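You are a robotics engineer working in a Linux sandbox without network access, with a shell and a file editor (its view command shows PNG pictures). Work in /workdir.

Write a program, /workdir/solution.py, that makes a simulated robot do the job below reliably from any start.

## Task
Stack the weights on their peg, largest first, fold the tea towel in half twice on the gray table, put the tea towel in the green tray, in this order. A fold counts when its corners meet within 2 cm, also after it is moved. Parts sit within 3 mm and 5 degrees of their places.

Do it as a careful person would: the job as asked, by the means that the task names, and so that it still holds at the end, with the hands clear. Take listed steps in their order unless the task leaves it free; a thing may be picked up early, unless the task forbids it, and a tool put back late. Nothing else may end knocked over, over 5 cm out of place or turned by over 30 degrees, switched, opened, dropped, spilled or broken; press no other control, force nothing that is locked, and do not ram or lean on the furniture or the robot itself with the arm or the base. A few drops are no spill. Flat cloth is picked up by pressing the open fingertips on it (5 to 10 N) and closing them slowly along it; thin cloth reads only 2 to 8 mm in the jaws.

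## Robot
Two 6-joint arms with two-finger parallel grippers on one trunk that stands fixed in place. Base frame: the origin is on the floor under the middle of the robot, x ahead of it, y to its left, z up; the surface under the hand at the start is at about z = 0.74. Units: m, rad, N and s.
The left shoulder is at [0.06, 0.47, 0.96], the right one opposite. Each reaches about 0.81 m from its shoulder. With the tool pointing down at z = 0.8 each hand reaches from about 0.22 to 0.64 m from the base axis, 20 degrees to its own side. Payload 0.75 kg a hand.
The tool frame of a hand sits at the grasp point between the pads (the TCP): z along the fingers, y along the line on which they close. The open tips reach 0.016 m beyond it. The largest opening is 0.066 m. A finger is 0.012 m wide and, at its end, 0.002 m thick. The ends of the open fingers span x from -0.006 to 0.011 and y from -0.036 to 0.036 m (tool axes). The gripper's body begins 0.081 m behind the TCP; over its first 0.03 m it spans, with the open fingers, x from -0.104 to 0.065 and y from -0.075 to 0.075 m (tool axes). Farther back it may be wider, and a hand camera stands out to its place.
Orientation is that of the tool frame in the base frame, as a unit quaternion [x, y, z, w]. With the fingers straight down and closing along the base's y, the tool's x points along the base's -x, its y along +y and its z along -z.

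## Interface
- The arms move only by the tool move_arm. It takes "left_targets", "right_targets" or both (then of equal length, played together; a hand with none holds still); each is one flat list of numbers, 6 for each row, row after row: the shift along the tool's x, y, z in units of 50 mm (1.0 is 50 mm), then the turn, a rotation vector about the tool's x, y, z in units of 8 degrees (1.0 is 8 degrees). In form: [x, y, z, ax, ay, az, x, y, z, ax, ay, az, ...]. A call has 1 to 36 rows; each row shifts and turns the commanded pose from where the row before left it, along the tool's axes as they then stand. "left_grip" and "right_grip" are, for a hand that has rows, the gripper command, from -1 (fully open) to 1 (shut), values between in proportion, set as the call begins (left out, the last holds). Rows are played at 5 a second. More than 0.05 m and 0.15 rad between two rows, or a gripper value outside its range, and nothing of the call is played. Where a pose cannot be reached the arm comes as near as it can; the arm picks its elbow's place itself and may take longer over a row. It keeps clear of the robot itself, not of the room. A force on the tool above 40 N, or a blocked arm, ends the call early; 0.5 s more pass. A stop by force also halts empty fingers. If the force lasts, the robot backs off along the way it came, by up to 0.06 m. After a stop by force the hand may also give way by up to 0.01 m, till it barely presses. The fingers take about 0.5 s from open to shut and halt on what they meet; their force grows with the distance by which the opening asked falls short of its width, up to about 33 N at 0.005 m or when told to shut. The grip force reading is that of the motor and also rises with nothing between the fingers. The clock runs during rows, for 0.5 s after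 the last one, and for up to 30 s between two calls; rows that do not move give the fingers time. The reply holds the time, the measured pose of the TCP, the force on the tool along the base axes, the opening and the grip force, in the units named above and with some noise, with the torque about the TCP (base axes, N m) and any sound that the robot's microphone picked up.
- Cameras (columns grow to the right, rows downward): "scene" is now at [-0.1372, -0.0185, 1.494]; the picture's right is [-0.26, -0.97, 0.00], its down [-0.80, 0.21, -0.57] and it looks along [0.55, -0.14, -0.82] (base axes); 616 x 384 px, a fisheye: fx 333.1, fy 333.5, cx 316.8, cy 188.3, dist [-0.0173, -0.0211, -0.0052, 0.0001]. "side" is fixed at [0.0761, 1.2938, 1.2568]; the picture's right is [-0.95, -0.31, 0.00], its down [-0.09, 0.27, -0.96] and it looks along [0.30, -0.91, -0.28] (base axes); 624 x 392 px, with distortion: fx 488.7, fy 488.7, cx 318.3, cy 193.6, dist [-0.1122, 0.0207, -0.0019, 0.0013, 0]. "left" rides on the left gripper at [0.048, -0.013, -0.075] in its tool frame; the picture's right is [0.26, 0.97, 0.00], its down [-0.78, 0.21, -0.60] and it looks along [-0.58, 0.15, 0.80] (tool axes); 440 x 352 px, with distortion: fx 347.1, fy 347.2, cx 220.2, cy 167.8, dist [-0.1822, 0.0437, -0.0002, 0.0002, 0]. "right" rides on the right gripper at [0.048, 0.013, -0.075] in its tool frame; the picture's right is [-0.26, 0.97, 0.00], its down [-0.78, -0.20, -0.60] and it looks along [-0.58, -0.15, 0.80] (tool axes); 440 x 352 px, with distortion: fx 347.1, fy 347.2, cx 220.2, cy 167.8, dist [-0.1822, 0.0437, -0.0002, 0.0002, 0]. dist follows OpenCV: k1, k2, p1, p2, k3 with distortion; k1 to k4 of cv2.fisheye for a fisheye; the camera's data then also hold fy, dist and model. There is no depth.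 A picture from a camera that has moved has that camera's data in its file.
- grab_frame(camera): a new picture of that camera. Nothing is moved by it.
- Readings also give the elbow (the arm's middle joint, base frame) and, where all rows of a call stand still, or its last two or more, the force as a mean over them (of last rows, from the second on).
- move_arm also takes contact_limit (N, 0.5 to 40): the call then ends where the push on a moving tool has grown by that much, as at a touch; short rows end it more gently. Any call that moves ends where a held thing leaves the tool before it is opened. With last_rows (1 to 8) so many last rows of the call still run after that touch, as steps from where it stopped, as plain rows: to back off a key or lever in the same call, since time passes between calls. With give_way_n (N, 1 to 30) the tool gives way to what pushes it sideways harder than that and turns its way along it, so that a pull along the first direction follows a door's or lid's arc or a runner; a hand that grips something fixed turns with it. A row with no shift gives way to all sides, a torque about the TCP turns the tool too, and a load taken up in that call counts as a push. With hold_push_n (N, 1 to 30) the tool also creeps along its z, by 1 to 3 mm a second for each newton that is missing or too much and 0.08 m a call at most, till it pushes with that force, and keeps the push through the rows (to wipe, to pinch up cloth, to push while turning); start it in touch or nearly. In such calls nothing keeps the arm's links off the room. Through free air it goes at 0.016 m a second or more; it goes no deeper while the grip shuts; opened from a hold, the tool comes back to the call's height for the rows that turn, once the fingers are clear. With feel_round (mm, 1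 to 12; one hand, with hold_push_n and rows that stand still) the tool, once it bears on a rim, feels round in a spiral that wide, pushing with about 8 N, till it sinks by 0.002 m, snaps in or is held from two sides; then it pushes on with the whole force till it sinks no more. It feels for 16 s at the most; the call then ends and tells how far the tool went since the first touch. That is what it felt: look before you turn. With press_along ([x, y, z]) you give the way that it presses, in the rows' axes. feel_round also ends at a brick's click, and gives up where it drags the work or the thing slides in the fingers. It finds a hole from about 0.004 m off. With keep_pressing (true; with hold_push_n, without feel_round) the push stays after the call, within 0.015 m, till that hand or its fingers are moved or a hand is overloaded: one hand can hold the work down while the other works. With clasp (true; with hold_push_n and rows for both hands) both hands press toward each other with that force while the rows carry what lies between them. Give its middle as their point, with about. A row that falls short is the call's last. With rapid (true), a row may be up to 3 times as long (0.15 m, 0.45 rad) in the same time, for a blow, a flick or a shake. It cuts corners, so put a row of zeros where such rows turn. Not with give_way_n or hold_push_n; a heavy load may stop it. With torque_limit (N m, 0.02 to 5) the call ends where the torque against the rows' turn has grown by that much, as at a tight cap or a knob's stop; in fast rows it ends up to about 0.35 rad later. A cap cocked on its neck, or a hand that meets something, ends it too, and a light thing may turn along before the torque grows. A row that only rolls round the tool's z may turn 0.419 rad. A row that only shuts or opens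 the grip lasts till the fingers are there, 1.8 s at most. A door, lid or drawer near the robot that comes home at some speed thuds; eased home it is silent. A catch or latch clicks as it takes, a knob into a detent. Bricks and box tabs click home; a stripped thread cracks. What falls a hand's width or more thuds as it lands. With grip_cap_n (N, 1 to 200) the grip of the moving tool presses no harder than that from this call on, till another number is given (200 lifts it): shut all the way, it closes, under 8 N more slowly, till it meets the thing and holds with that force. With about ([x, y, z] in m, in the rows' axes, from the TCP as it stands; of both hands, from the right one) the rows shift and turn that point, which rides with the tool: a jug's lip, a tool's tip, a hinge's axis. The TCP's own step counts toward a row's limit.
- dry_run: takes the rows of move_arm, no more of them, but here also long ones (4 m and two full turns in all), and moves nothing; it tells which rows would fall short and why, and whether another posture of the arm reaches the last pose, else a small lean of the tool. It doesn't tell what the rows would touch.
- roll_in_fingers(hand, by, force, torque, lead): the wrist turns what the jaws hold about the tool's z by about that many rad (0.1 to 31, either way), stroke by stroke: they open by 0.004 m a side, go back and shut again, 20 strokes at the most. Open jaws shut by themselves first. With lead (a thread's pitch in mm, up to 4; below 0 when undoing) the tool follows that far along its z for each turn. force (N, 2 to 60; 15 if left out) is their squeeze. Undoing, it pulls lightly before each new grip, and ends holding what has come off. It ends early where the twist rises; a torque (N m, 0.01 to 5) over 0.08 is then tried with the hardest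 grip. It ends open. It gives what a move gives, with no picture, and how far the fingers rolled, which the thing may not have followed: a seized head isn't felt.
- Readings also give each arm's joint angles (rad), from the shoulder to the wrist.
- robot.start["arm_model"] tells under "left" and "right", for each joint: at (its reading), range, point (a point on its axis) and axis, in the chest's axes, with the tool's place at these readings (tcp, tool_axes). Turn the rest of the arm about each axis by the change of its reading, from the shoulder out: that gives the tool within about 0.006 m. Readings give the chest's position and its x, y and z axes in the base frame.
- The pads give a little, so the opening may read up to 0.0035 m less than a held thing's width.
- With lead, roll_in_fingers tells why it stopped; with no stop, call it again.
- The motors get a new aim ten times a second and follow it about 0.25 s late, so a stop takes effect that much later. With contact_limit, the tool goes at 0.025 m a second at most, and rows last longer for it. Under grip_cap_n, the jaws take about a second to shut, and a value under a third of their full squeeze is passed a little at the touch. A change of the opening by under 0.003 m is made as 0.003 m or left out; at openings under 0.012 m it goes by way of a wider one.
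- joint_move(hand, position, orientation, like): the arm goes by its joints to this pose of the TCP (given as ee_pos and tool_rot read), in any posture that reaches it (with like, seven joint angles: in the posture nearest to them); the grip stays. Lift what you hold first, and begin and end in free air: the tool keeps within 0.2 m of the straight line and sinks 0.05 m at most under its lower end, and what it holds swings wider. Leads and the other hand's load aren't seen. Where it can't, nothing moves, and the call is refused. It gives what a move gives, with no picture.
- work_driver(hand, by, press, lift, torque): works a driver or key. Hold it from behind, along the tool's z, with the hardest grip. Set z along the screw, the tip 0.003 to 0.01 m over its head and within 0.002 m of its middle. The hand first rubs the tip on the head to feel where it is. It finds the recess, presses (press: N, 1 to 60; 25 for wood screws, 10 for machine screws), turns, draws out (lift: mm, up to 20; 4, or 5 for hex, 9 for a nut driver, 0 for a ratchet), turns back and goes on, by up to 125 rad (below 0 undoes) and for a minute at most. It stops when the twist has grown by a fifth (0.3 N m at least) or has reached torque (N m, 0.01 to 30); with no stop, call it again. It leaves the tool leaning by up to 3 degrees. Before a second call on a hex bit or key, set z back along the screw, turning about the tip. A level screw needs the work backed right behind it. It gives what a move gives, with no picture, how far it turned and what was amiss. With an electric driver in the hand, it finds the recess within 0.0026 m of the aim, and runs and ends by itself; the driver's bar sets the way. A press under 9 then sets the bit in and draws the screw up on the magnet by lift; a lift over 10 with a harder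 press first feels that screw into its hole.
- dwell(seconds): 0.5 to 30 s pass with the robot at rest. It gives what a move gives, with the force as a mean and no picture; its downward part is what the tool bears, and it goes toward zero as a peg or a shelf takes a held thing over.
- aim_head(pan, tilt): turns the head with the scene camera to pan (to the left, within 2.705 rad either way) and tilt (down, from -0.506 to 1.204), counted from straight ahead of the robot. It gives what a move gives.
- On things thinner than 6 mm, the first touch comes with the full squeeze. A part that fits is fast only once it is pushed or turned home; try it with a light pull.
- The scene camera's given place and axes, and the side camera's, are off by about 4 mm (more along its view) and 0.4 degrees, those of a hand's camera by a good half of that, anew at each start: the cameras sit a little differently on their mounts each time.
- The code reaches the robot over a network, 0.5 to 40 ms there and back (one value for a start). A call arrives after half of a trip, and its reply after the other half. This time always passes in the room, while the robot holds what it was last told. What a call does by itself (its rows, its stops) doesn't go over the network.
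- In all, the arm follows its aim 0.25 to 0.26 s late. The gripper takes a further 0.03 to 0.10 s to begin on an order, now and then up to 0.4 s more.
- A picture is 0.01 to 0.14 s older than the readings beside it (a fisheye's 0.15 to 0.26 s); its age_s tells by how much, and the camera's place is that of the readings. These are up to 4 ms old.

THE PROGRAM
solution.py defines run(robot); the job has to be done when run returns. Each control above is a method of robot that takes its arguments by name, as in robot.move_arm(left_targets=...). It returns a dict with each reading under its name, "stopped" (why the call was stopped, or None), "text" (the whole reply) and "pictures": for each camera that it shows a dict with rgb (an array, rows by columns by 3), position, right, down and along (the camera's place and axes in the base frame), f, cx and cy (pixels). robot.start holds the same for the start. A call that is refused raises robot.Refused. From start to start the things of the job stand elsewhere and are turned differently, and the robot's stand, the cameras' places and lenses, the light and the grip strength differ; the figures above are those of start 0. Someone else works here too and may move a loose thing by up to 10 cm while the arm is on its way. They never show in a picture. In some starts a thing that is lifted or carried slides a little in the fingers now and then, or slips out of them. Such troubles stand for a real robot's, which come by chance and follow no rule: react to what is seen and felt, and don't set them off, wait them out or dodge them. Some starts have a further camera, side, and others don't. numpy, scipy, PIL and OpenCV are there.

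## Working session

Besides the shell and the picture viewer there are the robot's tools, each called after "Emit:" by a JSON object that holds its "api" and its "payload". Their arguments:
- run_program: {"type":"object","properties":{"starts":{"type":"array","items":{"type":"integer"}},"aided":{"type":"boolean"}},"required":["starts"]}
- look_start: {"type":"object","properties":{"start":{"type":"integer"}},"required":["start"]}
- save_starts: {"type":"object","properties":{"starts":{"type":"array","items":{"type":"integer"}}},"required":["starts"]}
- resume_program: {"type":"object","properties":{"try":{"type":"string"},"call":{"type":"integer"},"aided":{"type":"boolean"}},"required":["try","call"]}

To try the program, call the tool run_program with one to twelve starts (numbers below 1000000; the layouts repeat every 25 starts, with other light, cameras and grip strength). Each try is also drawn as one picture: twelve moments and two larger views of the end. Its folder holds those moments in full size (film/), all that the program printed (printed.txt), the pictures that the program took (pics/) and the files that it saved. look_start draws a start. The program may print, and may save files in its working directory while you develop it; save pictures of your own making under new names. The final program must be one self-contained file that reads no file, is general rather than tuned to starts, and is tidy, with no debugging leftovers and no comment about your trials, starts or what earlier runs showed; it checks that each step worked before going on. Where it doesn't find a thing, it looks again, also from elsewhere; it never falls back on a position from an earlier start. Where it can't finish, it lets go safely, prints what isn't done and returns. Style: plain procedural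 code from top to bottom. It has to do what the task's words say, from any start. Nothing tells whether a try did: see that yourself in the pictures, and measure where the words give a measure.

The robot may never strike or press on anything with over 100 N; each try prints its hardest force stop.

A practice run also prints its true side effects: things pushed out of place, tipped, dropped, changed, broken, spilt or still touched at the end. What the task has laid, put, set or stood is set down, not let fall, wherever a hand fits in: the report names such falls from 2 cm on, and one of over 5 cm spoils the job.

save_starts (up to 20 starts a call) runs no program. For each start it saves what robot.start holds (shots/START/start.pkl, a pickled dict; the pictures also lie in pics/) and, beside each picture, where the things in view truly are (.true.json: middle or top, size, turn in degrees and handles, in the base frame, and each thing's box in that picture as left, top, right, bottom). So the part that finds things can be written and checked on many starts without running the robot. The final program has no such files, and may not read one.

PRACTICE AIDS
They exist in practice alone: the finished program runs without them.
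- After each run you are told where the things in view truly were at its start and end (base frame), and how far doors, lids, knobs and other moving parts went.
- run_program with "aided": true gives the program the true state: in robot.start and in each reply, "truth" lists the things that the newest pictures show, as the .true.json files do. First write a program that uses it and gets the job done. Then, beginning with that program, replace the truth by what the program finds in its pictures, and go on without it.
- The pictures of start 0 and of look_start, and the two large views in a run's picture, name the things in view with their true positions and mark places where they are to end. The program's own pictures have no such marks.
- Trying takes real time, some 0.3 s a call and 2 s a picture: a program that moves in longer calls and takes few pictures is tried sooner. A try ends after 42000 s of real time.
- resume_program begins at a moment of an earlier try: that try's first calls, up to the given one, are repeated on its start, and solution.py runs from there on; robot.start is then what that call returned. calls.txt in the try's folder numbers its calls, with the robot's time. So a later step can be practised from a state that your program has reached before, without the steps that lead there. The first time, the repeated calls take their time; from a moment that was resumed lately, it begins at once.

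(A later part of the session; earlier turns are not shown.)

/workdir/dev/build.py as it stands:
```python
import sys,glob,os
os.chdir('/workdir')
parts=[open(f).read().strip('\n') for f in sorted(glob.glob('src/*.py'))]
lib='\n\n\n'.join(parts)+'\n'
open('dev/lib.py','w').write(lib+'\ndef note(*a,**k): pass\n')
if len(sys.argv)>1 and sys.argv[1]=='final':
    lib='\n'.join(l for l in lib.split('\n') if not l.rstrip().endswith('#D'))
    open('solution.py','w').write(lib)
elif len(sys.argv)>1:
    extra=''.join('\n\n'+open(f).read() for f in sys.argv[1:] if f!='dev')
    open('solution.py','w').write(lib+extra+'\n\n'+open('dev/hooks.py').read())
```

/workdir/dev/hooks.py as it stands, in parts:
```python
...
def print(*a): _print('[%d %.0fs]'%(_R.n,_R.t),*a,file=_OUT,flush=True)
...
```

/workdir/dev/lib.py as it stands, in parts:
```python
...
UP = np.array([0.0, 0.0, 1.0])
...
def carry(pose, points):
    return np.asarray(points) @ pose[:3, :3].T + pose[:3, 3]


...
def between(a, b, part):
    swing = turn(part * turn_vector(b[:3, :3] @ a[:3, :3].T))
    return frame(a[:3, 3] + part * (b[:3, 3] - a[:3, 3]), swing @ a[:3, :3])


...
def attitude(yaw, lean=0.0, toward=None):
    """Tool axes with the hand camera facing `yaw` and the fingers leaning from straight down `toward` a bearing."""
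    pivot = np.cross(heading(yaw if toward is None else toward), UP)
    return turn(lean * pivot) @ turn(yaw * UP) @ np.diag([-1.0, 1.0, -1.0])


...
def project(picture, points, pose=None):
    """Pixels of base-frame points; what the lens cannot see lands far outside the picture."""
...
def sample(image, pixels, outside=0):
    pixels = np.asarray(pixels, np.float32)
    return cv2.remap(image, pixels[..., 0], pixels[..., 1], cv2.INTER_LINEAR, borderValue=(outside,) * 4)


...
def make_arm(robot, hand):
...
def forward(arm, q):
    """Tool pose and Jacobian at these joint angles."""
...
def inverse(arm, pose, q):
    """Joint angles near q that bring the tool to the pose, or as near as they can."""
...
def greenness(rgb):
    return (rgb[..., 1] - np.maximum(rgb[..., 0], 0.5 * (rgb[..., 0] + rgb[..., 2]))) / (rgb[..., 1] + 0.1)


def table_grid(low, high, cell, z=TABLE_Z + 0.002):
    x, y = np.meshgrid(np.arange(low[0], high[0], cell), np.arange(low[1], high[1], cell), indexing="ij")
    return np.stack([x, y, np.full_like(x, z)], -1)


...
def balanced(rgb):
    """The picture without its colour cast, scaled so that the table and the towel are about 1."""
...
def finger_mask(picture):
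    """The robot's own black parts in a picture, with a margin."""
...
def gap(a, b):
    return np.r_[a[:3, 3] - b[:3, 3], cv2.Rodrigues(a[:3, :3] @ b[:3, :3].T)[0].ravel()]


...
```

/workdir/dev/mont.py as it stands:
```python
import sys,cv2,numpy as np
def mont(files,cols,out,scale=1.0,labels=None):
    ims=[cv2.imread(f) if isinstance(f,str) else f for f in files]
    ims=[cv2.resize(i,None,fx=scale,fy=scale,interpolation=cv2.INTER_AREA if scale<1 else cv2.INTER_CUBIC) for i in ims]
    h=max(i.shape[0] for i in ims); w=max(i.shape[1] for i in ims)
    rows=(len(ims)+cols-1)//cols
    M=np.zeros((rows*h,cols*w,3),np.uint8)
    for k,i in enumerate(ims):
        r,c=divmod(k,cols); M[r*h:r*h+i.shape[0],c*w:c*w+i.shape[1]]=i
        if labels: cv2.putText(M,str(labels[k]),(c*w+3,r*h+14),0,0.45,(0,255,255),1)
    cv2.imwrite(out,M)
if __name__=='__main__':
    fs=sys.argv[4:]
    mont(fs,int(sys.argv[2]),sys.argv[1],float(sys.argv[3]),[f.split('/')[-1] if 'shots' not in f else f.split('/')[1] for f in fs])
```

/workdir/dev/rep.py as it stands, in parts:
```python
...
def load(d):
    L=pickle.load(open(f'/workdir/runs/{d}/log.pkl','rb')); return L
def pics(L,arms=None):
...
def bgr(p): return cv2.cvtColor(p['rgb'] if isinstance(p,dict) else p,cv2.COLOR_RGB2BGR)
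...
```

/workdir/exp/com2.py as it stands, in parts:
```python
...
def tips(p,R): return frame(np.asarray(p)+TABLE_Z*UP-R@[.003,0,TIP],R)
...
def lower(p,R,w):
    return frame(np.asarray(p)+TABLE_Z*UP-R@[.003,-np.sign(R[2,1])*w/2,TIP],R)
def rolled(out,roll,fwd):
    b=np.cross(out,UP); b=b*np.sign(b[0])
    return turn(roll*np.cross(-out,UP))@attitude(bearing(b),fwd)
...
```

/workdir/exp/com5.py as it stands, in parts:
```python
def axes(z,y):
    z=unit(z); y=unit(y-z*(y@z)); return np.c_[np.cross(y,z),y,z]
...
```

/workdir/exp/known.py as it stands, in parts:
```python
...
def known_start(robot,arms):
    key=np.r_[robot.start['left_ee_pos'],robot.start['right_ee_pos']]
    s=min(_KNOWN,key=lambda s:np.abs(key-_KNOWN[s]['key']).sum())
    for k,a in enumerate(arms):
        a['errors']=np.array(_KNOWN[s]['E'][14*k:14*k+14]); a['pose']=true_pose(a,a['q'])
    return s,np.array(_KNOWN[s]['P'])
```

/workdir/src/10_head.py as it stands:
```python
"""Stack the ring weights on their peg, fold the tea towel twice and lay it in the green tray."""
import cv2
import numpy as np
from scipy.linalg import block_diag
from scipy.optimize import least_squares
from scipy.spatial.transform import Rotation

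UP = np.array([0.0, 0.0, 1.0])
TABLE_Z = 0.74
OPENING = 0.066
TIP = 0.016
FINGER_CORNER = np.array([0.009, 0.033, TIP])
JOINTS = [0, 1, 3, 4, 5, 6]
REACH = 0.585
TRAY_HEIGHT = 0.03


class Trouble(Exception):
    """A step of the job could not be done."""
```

View /workdir/view/a.png

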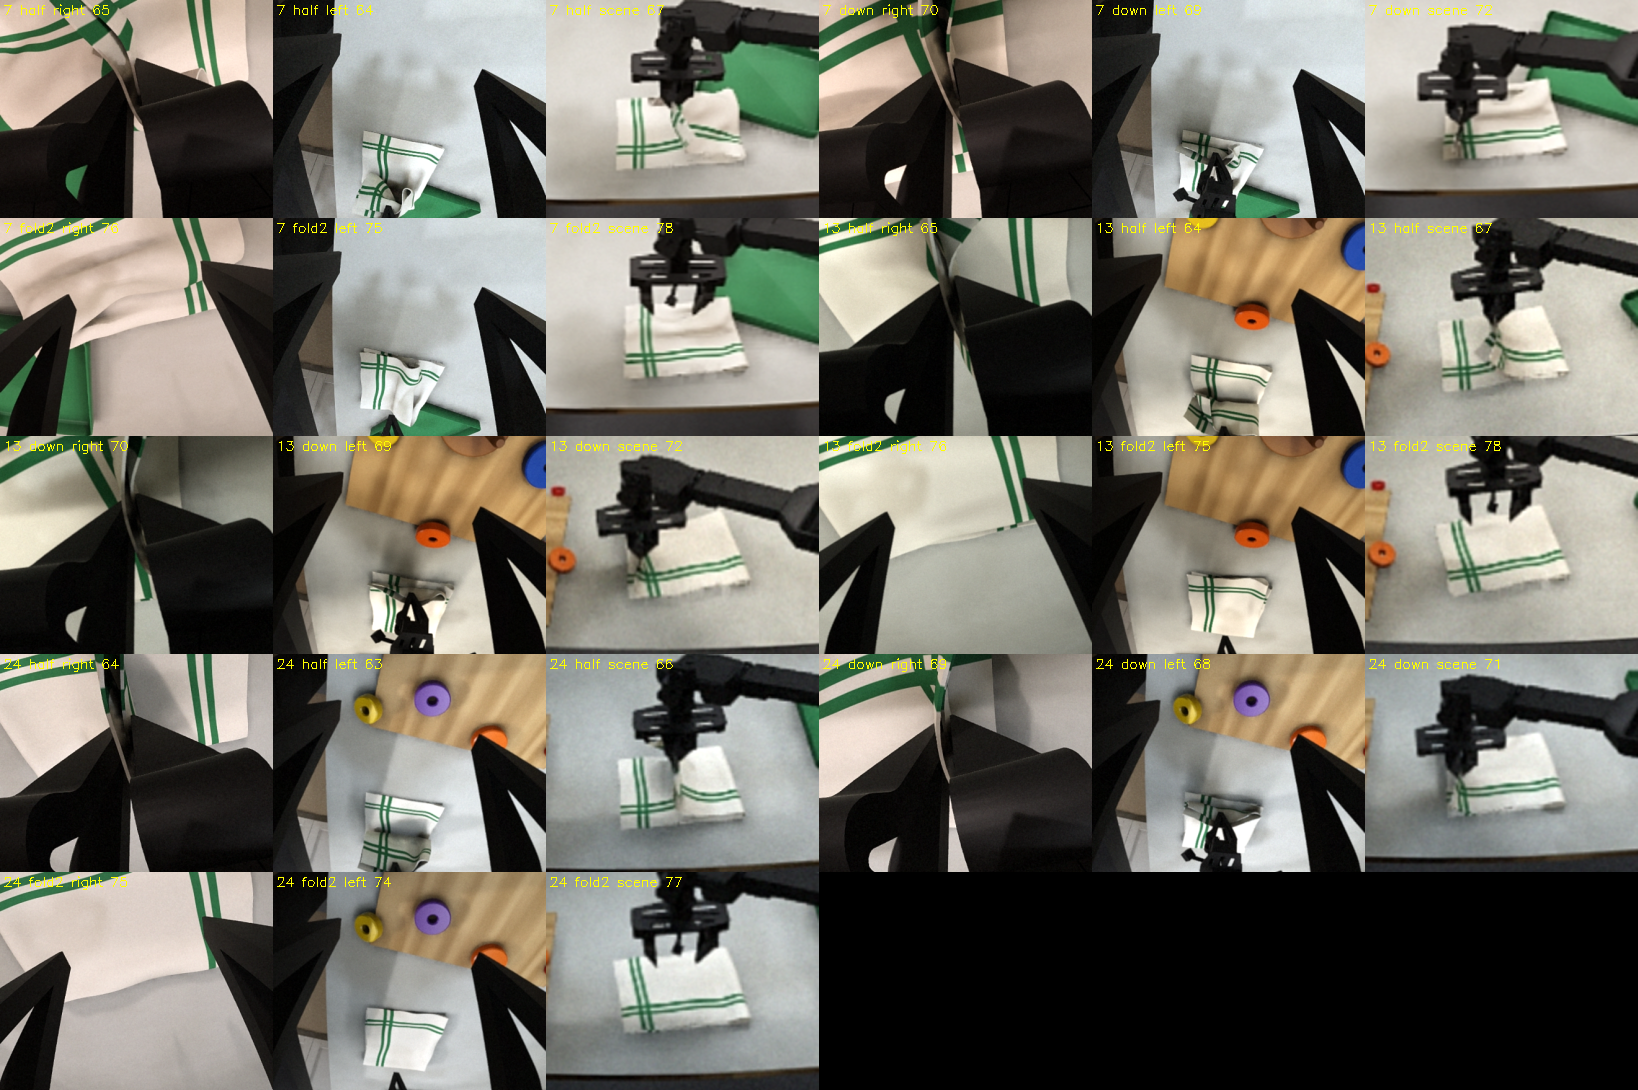

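```bash
cd /workdir; grep -hE "body|itself|trunk" runs/0*/out.txt | cut -c1-330 | sort | uniq | head -5; grep -lE "body|itself|trunk" runs/0*/out.txt; cd dev; python3 tags.py 023 0,7,13,24 'r-in|t-ready|t-gate|tray' side,scene 8 0.46
```

```text
[14 29s]    [call 14 left hand out of reach, approached as far as the arm can: row 1 (row 1: the arm would meet the robot's body; short by 0.009 m and 0.052 rad)]
[15 30s]    [call 15 left hand out of reach, approached as far as the arm can: row 1 (row 1: the arm would meet the robot's body; short by 0.016 m and 0.052 rad)]
[41 38s]    [call 41 left hand out of reach, approached as far as the arm can: row 5 (row 5: the arm would meet the robot's body; short by 0.006 m and 0.0 rad)]
[42 39s]    [call 42 left hand out of reach, approached as far as the arm can: row 1 (row 1: the arm would meet the robot's body; short by 0.004 m and 0.017 rad)]
[9 28s]    [call 9 left hand out of reach, approached as far as the arm can: row 10 (row 10: the arm would meet the robot's body; short by 0.014 m and 0.0 rad)]
runs/009_start10/out.txt
runs/013_start13/out.txt
20
```

View /workdir/view/a.png

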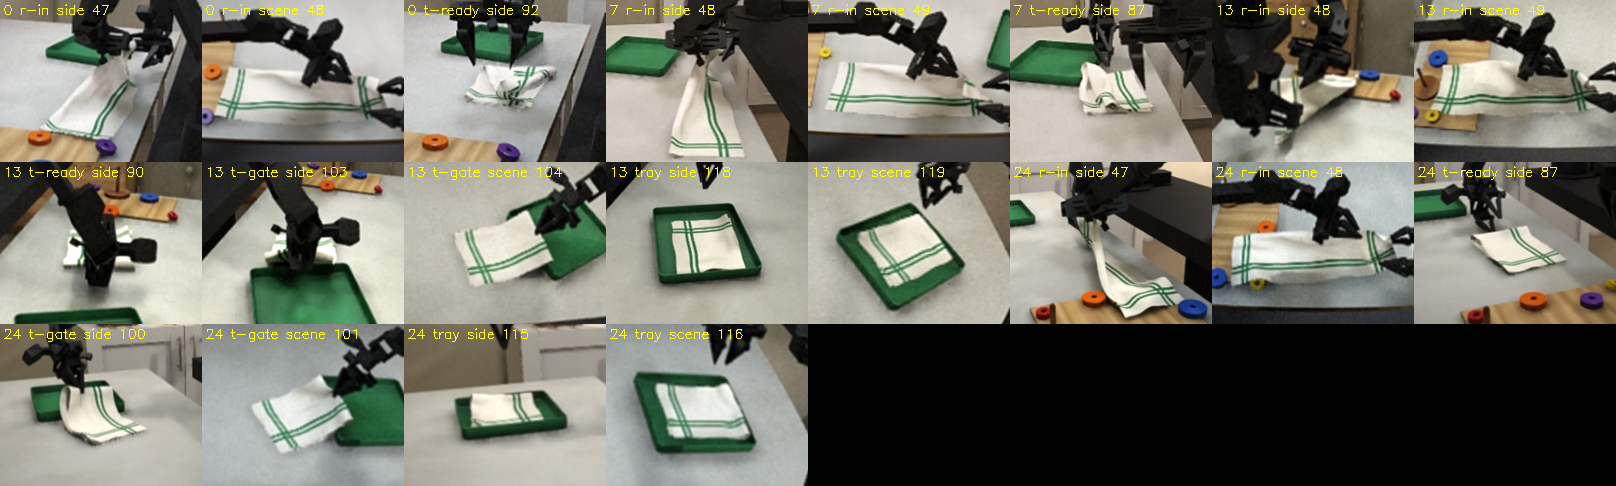

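```bash
cd /workdir/dev; cat t_towel.py; cat > kn.py <<'E'
from rep import *
exec(open('/workdir/exp/known.py').read())
GAUGE={0:(2,-2.7),2:(-1.6,-.7),5:(9.6,-3.9),7:(1.4,0),8:(1.9,-.3),9:(-.2,-3.9),10:(-6.4,-.5),13:(0,-1.5),15:(.3,-2.9),24:(-.8,-2.1)}
def kpics(r):
    L=load(r); rob=types.SimpleNamespace(start=L[0][2]); arms=[make_arm(rob,h) for h in('left','right')]
    s,SP=known_start(rob,arms); arms,P=pics(L,arms)
    for p in P:
        if p['hand']=='scene': p['pose']=SP
    return arms,P,np.r_[GAUGE[s],0]/1000
E
cat > /tmp/a.py <<'E'
import sys; sys.path.insert(0,'/workdir/dev')
from kn import *
ims=[]
for s in (0,5,13):
    arms,P,G=kpics(f'007_start{s}')
    for p in (P[3],P[14]):
        C=np.array(p['T']['tea towel']['own_corners'])+G
        px=project(p,C); k=np.argmin(np.linalg.norm(px-[220,170],axis=1)); c=C[k]+np.sign(C.mean(0)-C[k])*[.04,.0433,0]
        g=table_grid(c-.06,c+.06,.0005); v=sample(balanced(p['rgb']),project(p,g)); ims.append(bgr(np.clip(v*220,0,255).astype(np.uint8)))
        gr=greenness(v)
        for prof in (gr[:,70:90].mean(1),gr[70:90].mean(0)):
            m=prof>prof[90:150].max()*.35; print(s,k,(np.flatnonzero(np.diff(m))+.5-120)*.5,prof[90:150].max().round(2))
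mont(ims,6,'/workdir/view/a.png',1)
E
python3 /tmp/a.py
```

```text
from rep import *
exec(open('/workdir/exp/known.py').read())
out={};ims=[]
for s in _KNOWN:
    L=load(f'007_start{s}'); rob=types.SimpleNamespace(start=L[0][2]); arms=[make_arm(rob,h) for h in('left','right')]
    known_start(rob,arms); _,P=pics(L,arms); P=P[1:23]
    C=np.array(P[0]['T']['tea towel']['own_corners'])
    X=[[] for _ in range(4)]
    g=table_grid(C.mean(0)-[.18,.25,0],C.mean(0)+[.18,.25,0],.001); V=[]
    for p in P:
        free=~finger_mask(p); b=balanced(p['rgb']); gr=np.clip((greenness(b)-.04)/.27,0,1); p['stripes']=np.dstack([gr*free,free]).astype(np.float32)
        for px in stripe_crossings(p):
            w=on_level(p,px,.7413)[0]; k=np.argmin(np.linalg.norm(C-w,axis=1)); X[k].append(w)
        v=sample(np.dstack([b,free]).astype(np.float32),project(p,g)); v[v[...,3]<.99]=np.nan; V.append(v[...,:3])
    X=np.array([np.median(x,0) for x in X]); out[s]=X.round(4).tolist()
    a=unit(C[0]+C[3]-C[1]-C[2]); b=np.cross(a,UP)
    d=X.mean(0)-C.mean(0)
    print(s,'gauge',(d*1000)[:2].round(1),'rel',((X-d-C)@np.c_[b,a]*1000).round(1).tolist())
    if s in(0,9,13,24):
        import warnings; warnings.simplefilter('ignore')
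        im=np.nan_to_num(np.nanmedian(V,0)); ims.append(bgr(np.clip((im[::-1,::-1]-.3)*300,0,255).astype(np.uint8))[:360,:500].copy())
mont(ims,2,'/workdir/view/a.png',1.5,['']*4); pickle.dump(out,open('cross007.pkl','wb'))
0 0 [-9.25 -2.75  4.25 10.75] 0.37
0 0 [-6.25  0.25  6.75 13.75] 0.38
0 2 [-11.75  -4.75   1.75   8.25] 0.38
0 2 [-9.75 -2.75  3.75 10.75] 0.39
5 0 [-9.25 -2.25  4.25 11.25] 0.4
5 0 [-6.75  0.25  6.75 13.75] 0.4
5 2 [-11.75  -5.25   1.75   7.75] 0.39
5 2 [-8.75 -2.25  4.25 11.25] 0.4
13 0 [-9.25 -2.75  4.25 10.75] 0.41
13 0 [-6.75  0.25  6.75 13.25] 0.4
13 2 [-11.75  -5.25   1.25   7.25] 0.41
13 2 [-9.75 -2.75  3.75 10.25] 0.42
```

View /workdir/view/a.png

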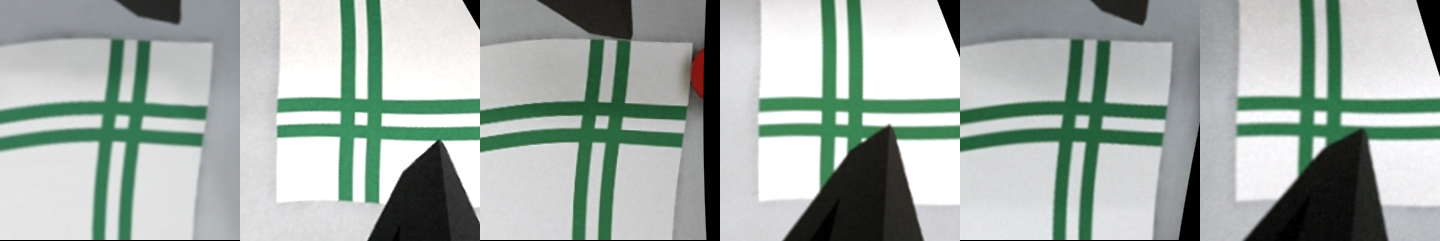

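```bash
cd /workdir; cat > src/45_stripes.py <<'E'
# ---------------------------------------------------------------- the towel as the hand cameras see it

def find_crossing(picture, near, along, across, radius=0.045):
    """The middle of the crossing of the double stripes that lies near a point, in the plane of two directions; or None."""
    steps = np.arange(-radius - 0.022, radius + 0.022, 0.001)
    grid = near + steps[:, None, None] * along + steps[None, :, None] * across
    green = np.clip((greenness(balanced(picture["rgb"])) - 0.04) / 0.27, 0, 1) * ~finger_mask(picture)
    green = sample(green.astype(np.float32), project(picture, grid))
    u, v = np.mgrid[-22:23, -22:23]
    score = np.linalg.norm(grid - near, axis=2) < radius
    for middle in (0, np.pi / 2):
        best = 0
        for angle in middle + np.linspace(-0.5, 0.5, 11):
            band = np.abs(u * np.cos(angle) + v * np.sin(angle)) * 0.001 / STRIPE
            window = (band < 2.5) & (np.hypot(u, v) < 22.5)
            kernel = window * (np.cos(np.pi * band)[window].mean() - np.cos(np.pi * band))
            best = np.maximum(best, cv2.filter2D(green, -1, kernel / kernel[kernel > 0].sum()))
        score = score * np.sqrt(best)
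    peak = np.unravel_index(score.argmax(), score.shape)
    print('crossing', score[peak].round(2), (grid[peak] * 1000).round(1), ((grid[peak] - near) * 1000).round(1))  #D
    return grid[peak] if score[peak] > 0.17 else None
E
sed -i 's/^TRAY_HEIGHT = 0.03/TRAY_HEIGHT = 0.03\nSTRIPE = 0.0067/' src/10_head.py; python3 dev/build.py; cat > /tmp/a.py <<'E'
import sys,re; sys.path.insert(0,'/workdir/dev')
from kn import *
X=np.array([1.,0,0]);Y=np.array([0,1.,0]);ims=[]
mm=lambda v:np.round(np.asarray(v)*1000).astype(int).tolist()
for r in ('022_start2','022_start8','023_start7','023_start13','023_start24'):
    arms,P,G=kpics(r); print('==',r)
    def at(tag,cam):
        n=[int(m[1]) for l in open(f'/workdir/runs/{r}/out.txt') if (m:=re.match(r'\[(\d+) \d+s\] \*\* (\S+)',l)) and m[2]==tag][-1]
        return [p for p in P if p['hand']==cam and p['call']<=n][-1]
    p=at('half','left'); C=np.array(p['T']['tea towel']['own_corners'])+G
    c0=find_crossing(p,C[0]+[.04,-.043,.002],X,Y); find_crossing(at('half','scene'),C[0]+[.04,-.043,.002],X,Y)
    t=at('half','right')['tool']; tip=carry(t,[.003,0,TIP]); print('held',end=' ')
    c=find_crossing(p,tip+t[:3,0]*.03+t[:3,2]*.017,t[:3,0],t[:3,2],.03)
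    p=at('fold2','left'); C=np.array(p['T']['tea towel']['own_corners'])+G
    find_crossing(p,np.r_[C[2,:2],.747]+[.04,-.043,0],X,Y); find_crossing(at('fold2','scene'),np.r_[C[2,:2],.747]+[.04,-.043,0],X,Y);print('down',end=' ');find_crossing(at('down','scene'),np.r_[C[2,:2],.747]+[.04,-.043,0],X,Y)
    t=at('down','right')['tool']; print('final C1,C2 - tip',mm(C[1:3,:2]-carry(t,[.003,0,TIP])[:2]))
E
python3 /tmp/a.py
```

```text
== 022_start2
crossing 0.56 [378.4 -29.7 743. ] [4. 5. 0.]
crossing 0.34 [375.4 -34.7 743. ] [1. 0. 0.]
held crossing 0.48 [388.4 -87.9 810.3] [-0.7 -0.1 -6. ]
crossing 0.56 [377.4 -25.7 747. ] [ 6. 12.  0.]
crossing 0.34 [373.4 -30.7 747. ] [2. 7. 0.]
down crossing 0.22 [375.4 -44.7 747. ] [ 4. -7.  0.]
final C1,C2 - tip [[-70, 21], [-79, 21]]
== 022_start8
crossing 0.54 [355.9 -37.3 743. ] [5. 2. 0.]
crossing 0.33 [357.9 -39.3 743. ] [7. 0. 0.]
held crossing 0.53 [367.1 -88.8 816.5] [ 8.8  1.2 -1.8]
crossing 0.55 [358.9 -30.3 747. ] [ 7. 10.  0.]
crossing 0.32 [360.9 -34.3 747. ] [9. 6. 0.]
down crossing 0.26 [360.9 -34.3 747. ] [9. 6. 0.]
final C1,C2 - tip [[-62, 23], [-70, 19]]
== 023_start7
crossing 0.57 [338.4 -31.  743. ] [5. 2. 0.]
crossing 0.39 [336.4 -30.  743. ] [3. 3. 0.]
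held crossing 0.38 [334.1 -87.1 810.6] [-4.9 -0.1 -6.1]
crossing 0.56 [334.4 -29.  747. ] [ 8. 10.  0.]
crossing 0.37 [332.4 -29.  747. ] [ 6. 10.  0.]
down crossing 0.33 [332.4 -28.  747. ] [ 6. 11.  0.]
final C1,C2 - tip [[-69, 24], [-79, 21]]
== 023_start13
crossing 0.53 [365.  -37.5 743. ] [7. 1. 0.]
crossing 0.36 [364.  -33.5 743. ] [6. 5. 0.]
held crossing 0.27 [367.1 -89.6 831.7] [-12.1  -1.7  18.9]
crossing 0.56 [361.  -33.5 747. ] [12. 10.  0.]
crossing 0.36 [359.  -29.5 747. ] [10. 14.  0.]
down crossing 0.31 [363.  -29.5 747. ] [14. 14.  0.]
final C1,C2 - tip [[-81, 14], [-90, 11]]
== 023_start24
crossing 0.48 [354.2 -46.1 743. ] [5. 5. 0.]
crossing 0.38 [356.2 -47.1 743. ] [7. 4. 0.]
held crossing 0.56 [ 367.  -103.5  809.1] [ 3.1  0.3 -4.9]
crossing 0.5 [356.2 -28.1 747. ] [ 6. 12.  0.]
crossing 0.37 [357.2 -30.1 747. ] [ 7. 10.  0.]
down crossing 0.21 [362.2 -42.1 747. ] [12. -2.  0.]
final C1,C2 - tip [[-69, 30], [-75, 31]]
```

```bash
cd /workdir; cat > /tmp/a.py <<'E'
import sys,re; sys.path.insert(0,'/workdir/dev')
from kn import *
for f in('com2','com5'): exec(open(f'/workdir/exp/{f}.py').read())
arms,P,G=kpics('023_start24'); L,R=arms
def follow(a,poses):
    q=a['at'].copy(); cur=forward(a,q)[0]; out=[]
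    for p in poses:
        for t in np.linspace(0,1,12): q=inverse(a,between(cur,p,t),q)
        cur=p; out.append((q,np.abs(gap(forward(a,q)[0],p)).max()))
    return out
for x1 in(.23,.26,.31):
  for yR in(-.14,-.23):
    B=np.array([x1,yR,0]); R0=attitude(np.pi/2,.5); n=X*np.sign(X@R0[:,1])
    ps=[tips([.47,-.2,0],R0),tips(B+[-.03,.032,.2],R0),tips(B+[.14,.032,.01],R0),tips(B+[0,.032,.148],axes(-UP*np.cos(.95)+Y*np.sin(.95),n)),tips(B+[.01,.025,.076],axes(-UP*np.sin(.3)+Y*np.cos(.3),n)),
        tips(B+[.07,.07,.14],rolled(-Y,.9,-.3)),tips([x1+.07,-.28,.24],rolled(-Y,.2,-.3)),tips([x1+.07,0,.01],rolled(-Y,0,-.3)),lower([x1+.08,-.2,0],rolled(-Y,.7,0),.066),lower([x1+.08,-.25,0],rolled(-Y,1,0),.066)]
    print(x1,yR,' '.join(f"({q[3]:.1f} {q[4]:.1f} {q[5]:.1f}{' X%.2f'%e if e>.002 else ''})" for q,e in follow(R,ps)))
E
python3 /tmp/a.py
```

```text
0.23 -0.14 (0.8 0.7 -1.8) (0.4 0.7 -0.7) (0.9 0.5 -1.6) (1.8 0.6 -2.4) (2.2 1.2 -3.1 X0.02) (1.2 1.0 -0.3) (0.3 1.5 0.4) (0.3 1.3 0.9) (1.6 0.6 -0.9) (1.7 1.0 -1.4)
0.23 -0.23 (0.8 0.7 -1.8) (0.5 0.8 -1.0) (1.0 0.5 -1.9) (1.6 0.8 -2.4) (1.9 1.3 -3.1 X0.15) (1.2 1.1 -0.5) (0.3 1.5 0.4) (0.3 1.3 0.9) (1.6 0.6 -0.9) (1.7 1.0 -1.4)
0.26 -0.14 (0.8 0.7 -1.8) (0.4 0.7 -0.8) (0.8 0.6 -1.6) (1.7 0.6 -2.3) (2.1 1.2 -3.0) (1.2 1.0 -0.3) (0.3 1.5 0.3) (0.2 1.4 0.9) (1.5 0.6 -0.8) (1.6 1.0 -1.3)
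0.26 -0.23 (0.8 0.7 -1.8) (0.5 0.8 -1.1) (0.9 0.6 -1.9) (1.5 0.8 -2.4) (1.8 1.3 -3.1 X0.06) (1.1 1.1 -0.4) (0.3 1.5 0.3) (0.2 1.4 0.9) (1.5 0.6 -0.8) (1.6 1.0 -1.3)
0.31 -0.14 (0.8 0.7 -1.8) (0.4 0.8 -1.0) (0.7 0.7 -1.5) (1.6 0.7 -2.2) (2.0 1.1 -2.9) (1.1 1.1 -0.2) (0.3 1.6 0.3) (0.2 1.7 0.9 X0.08) (1.3 0.7 -0.7) (1.5 1.0 -1.1)
0.31 -0.23 (0.8 0.7 -1.8) (0.5 0.9 -1.2) (0.8 0.7 -1.8) (1.4 0.9 -2.3) (1.7 1.2 -3.0) (1.1 1.2 -0.4) (0.3 1.6 0.3) (0.2 1.7 0.9 X0.08) (1.3 0.7 -0.7) (1.5 1.0 -1.1)
```

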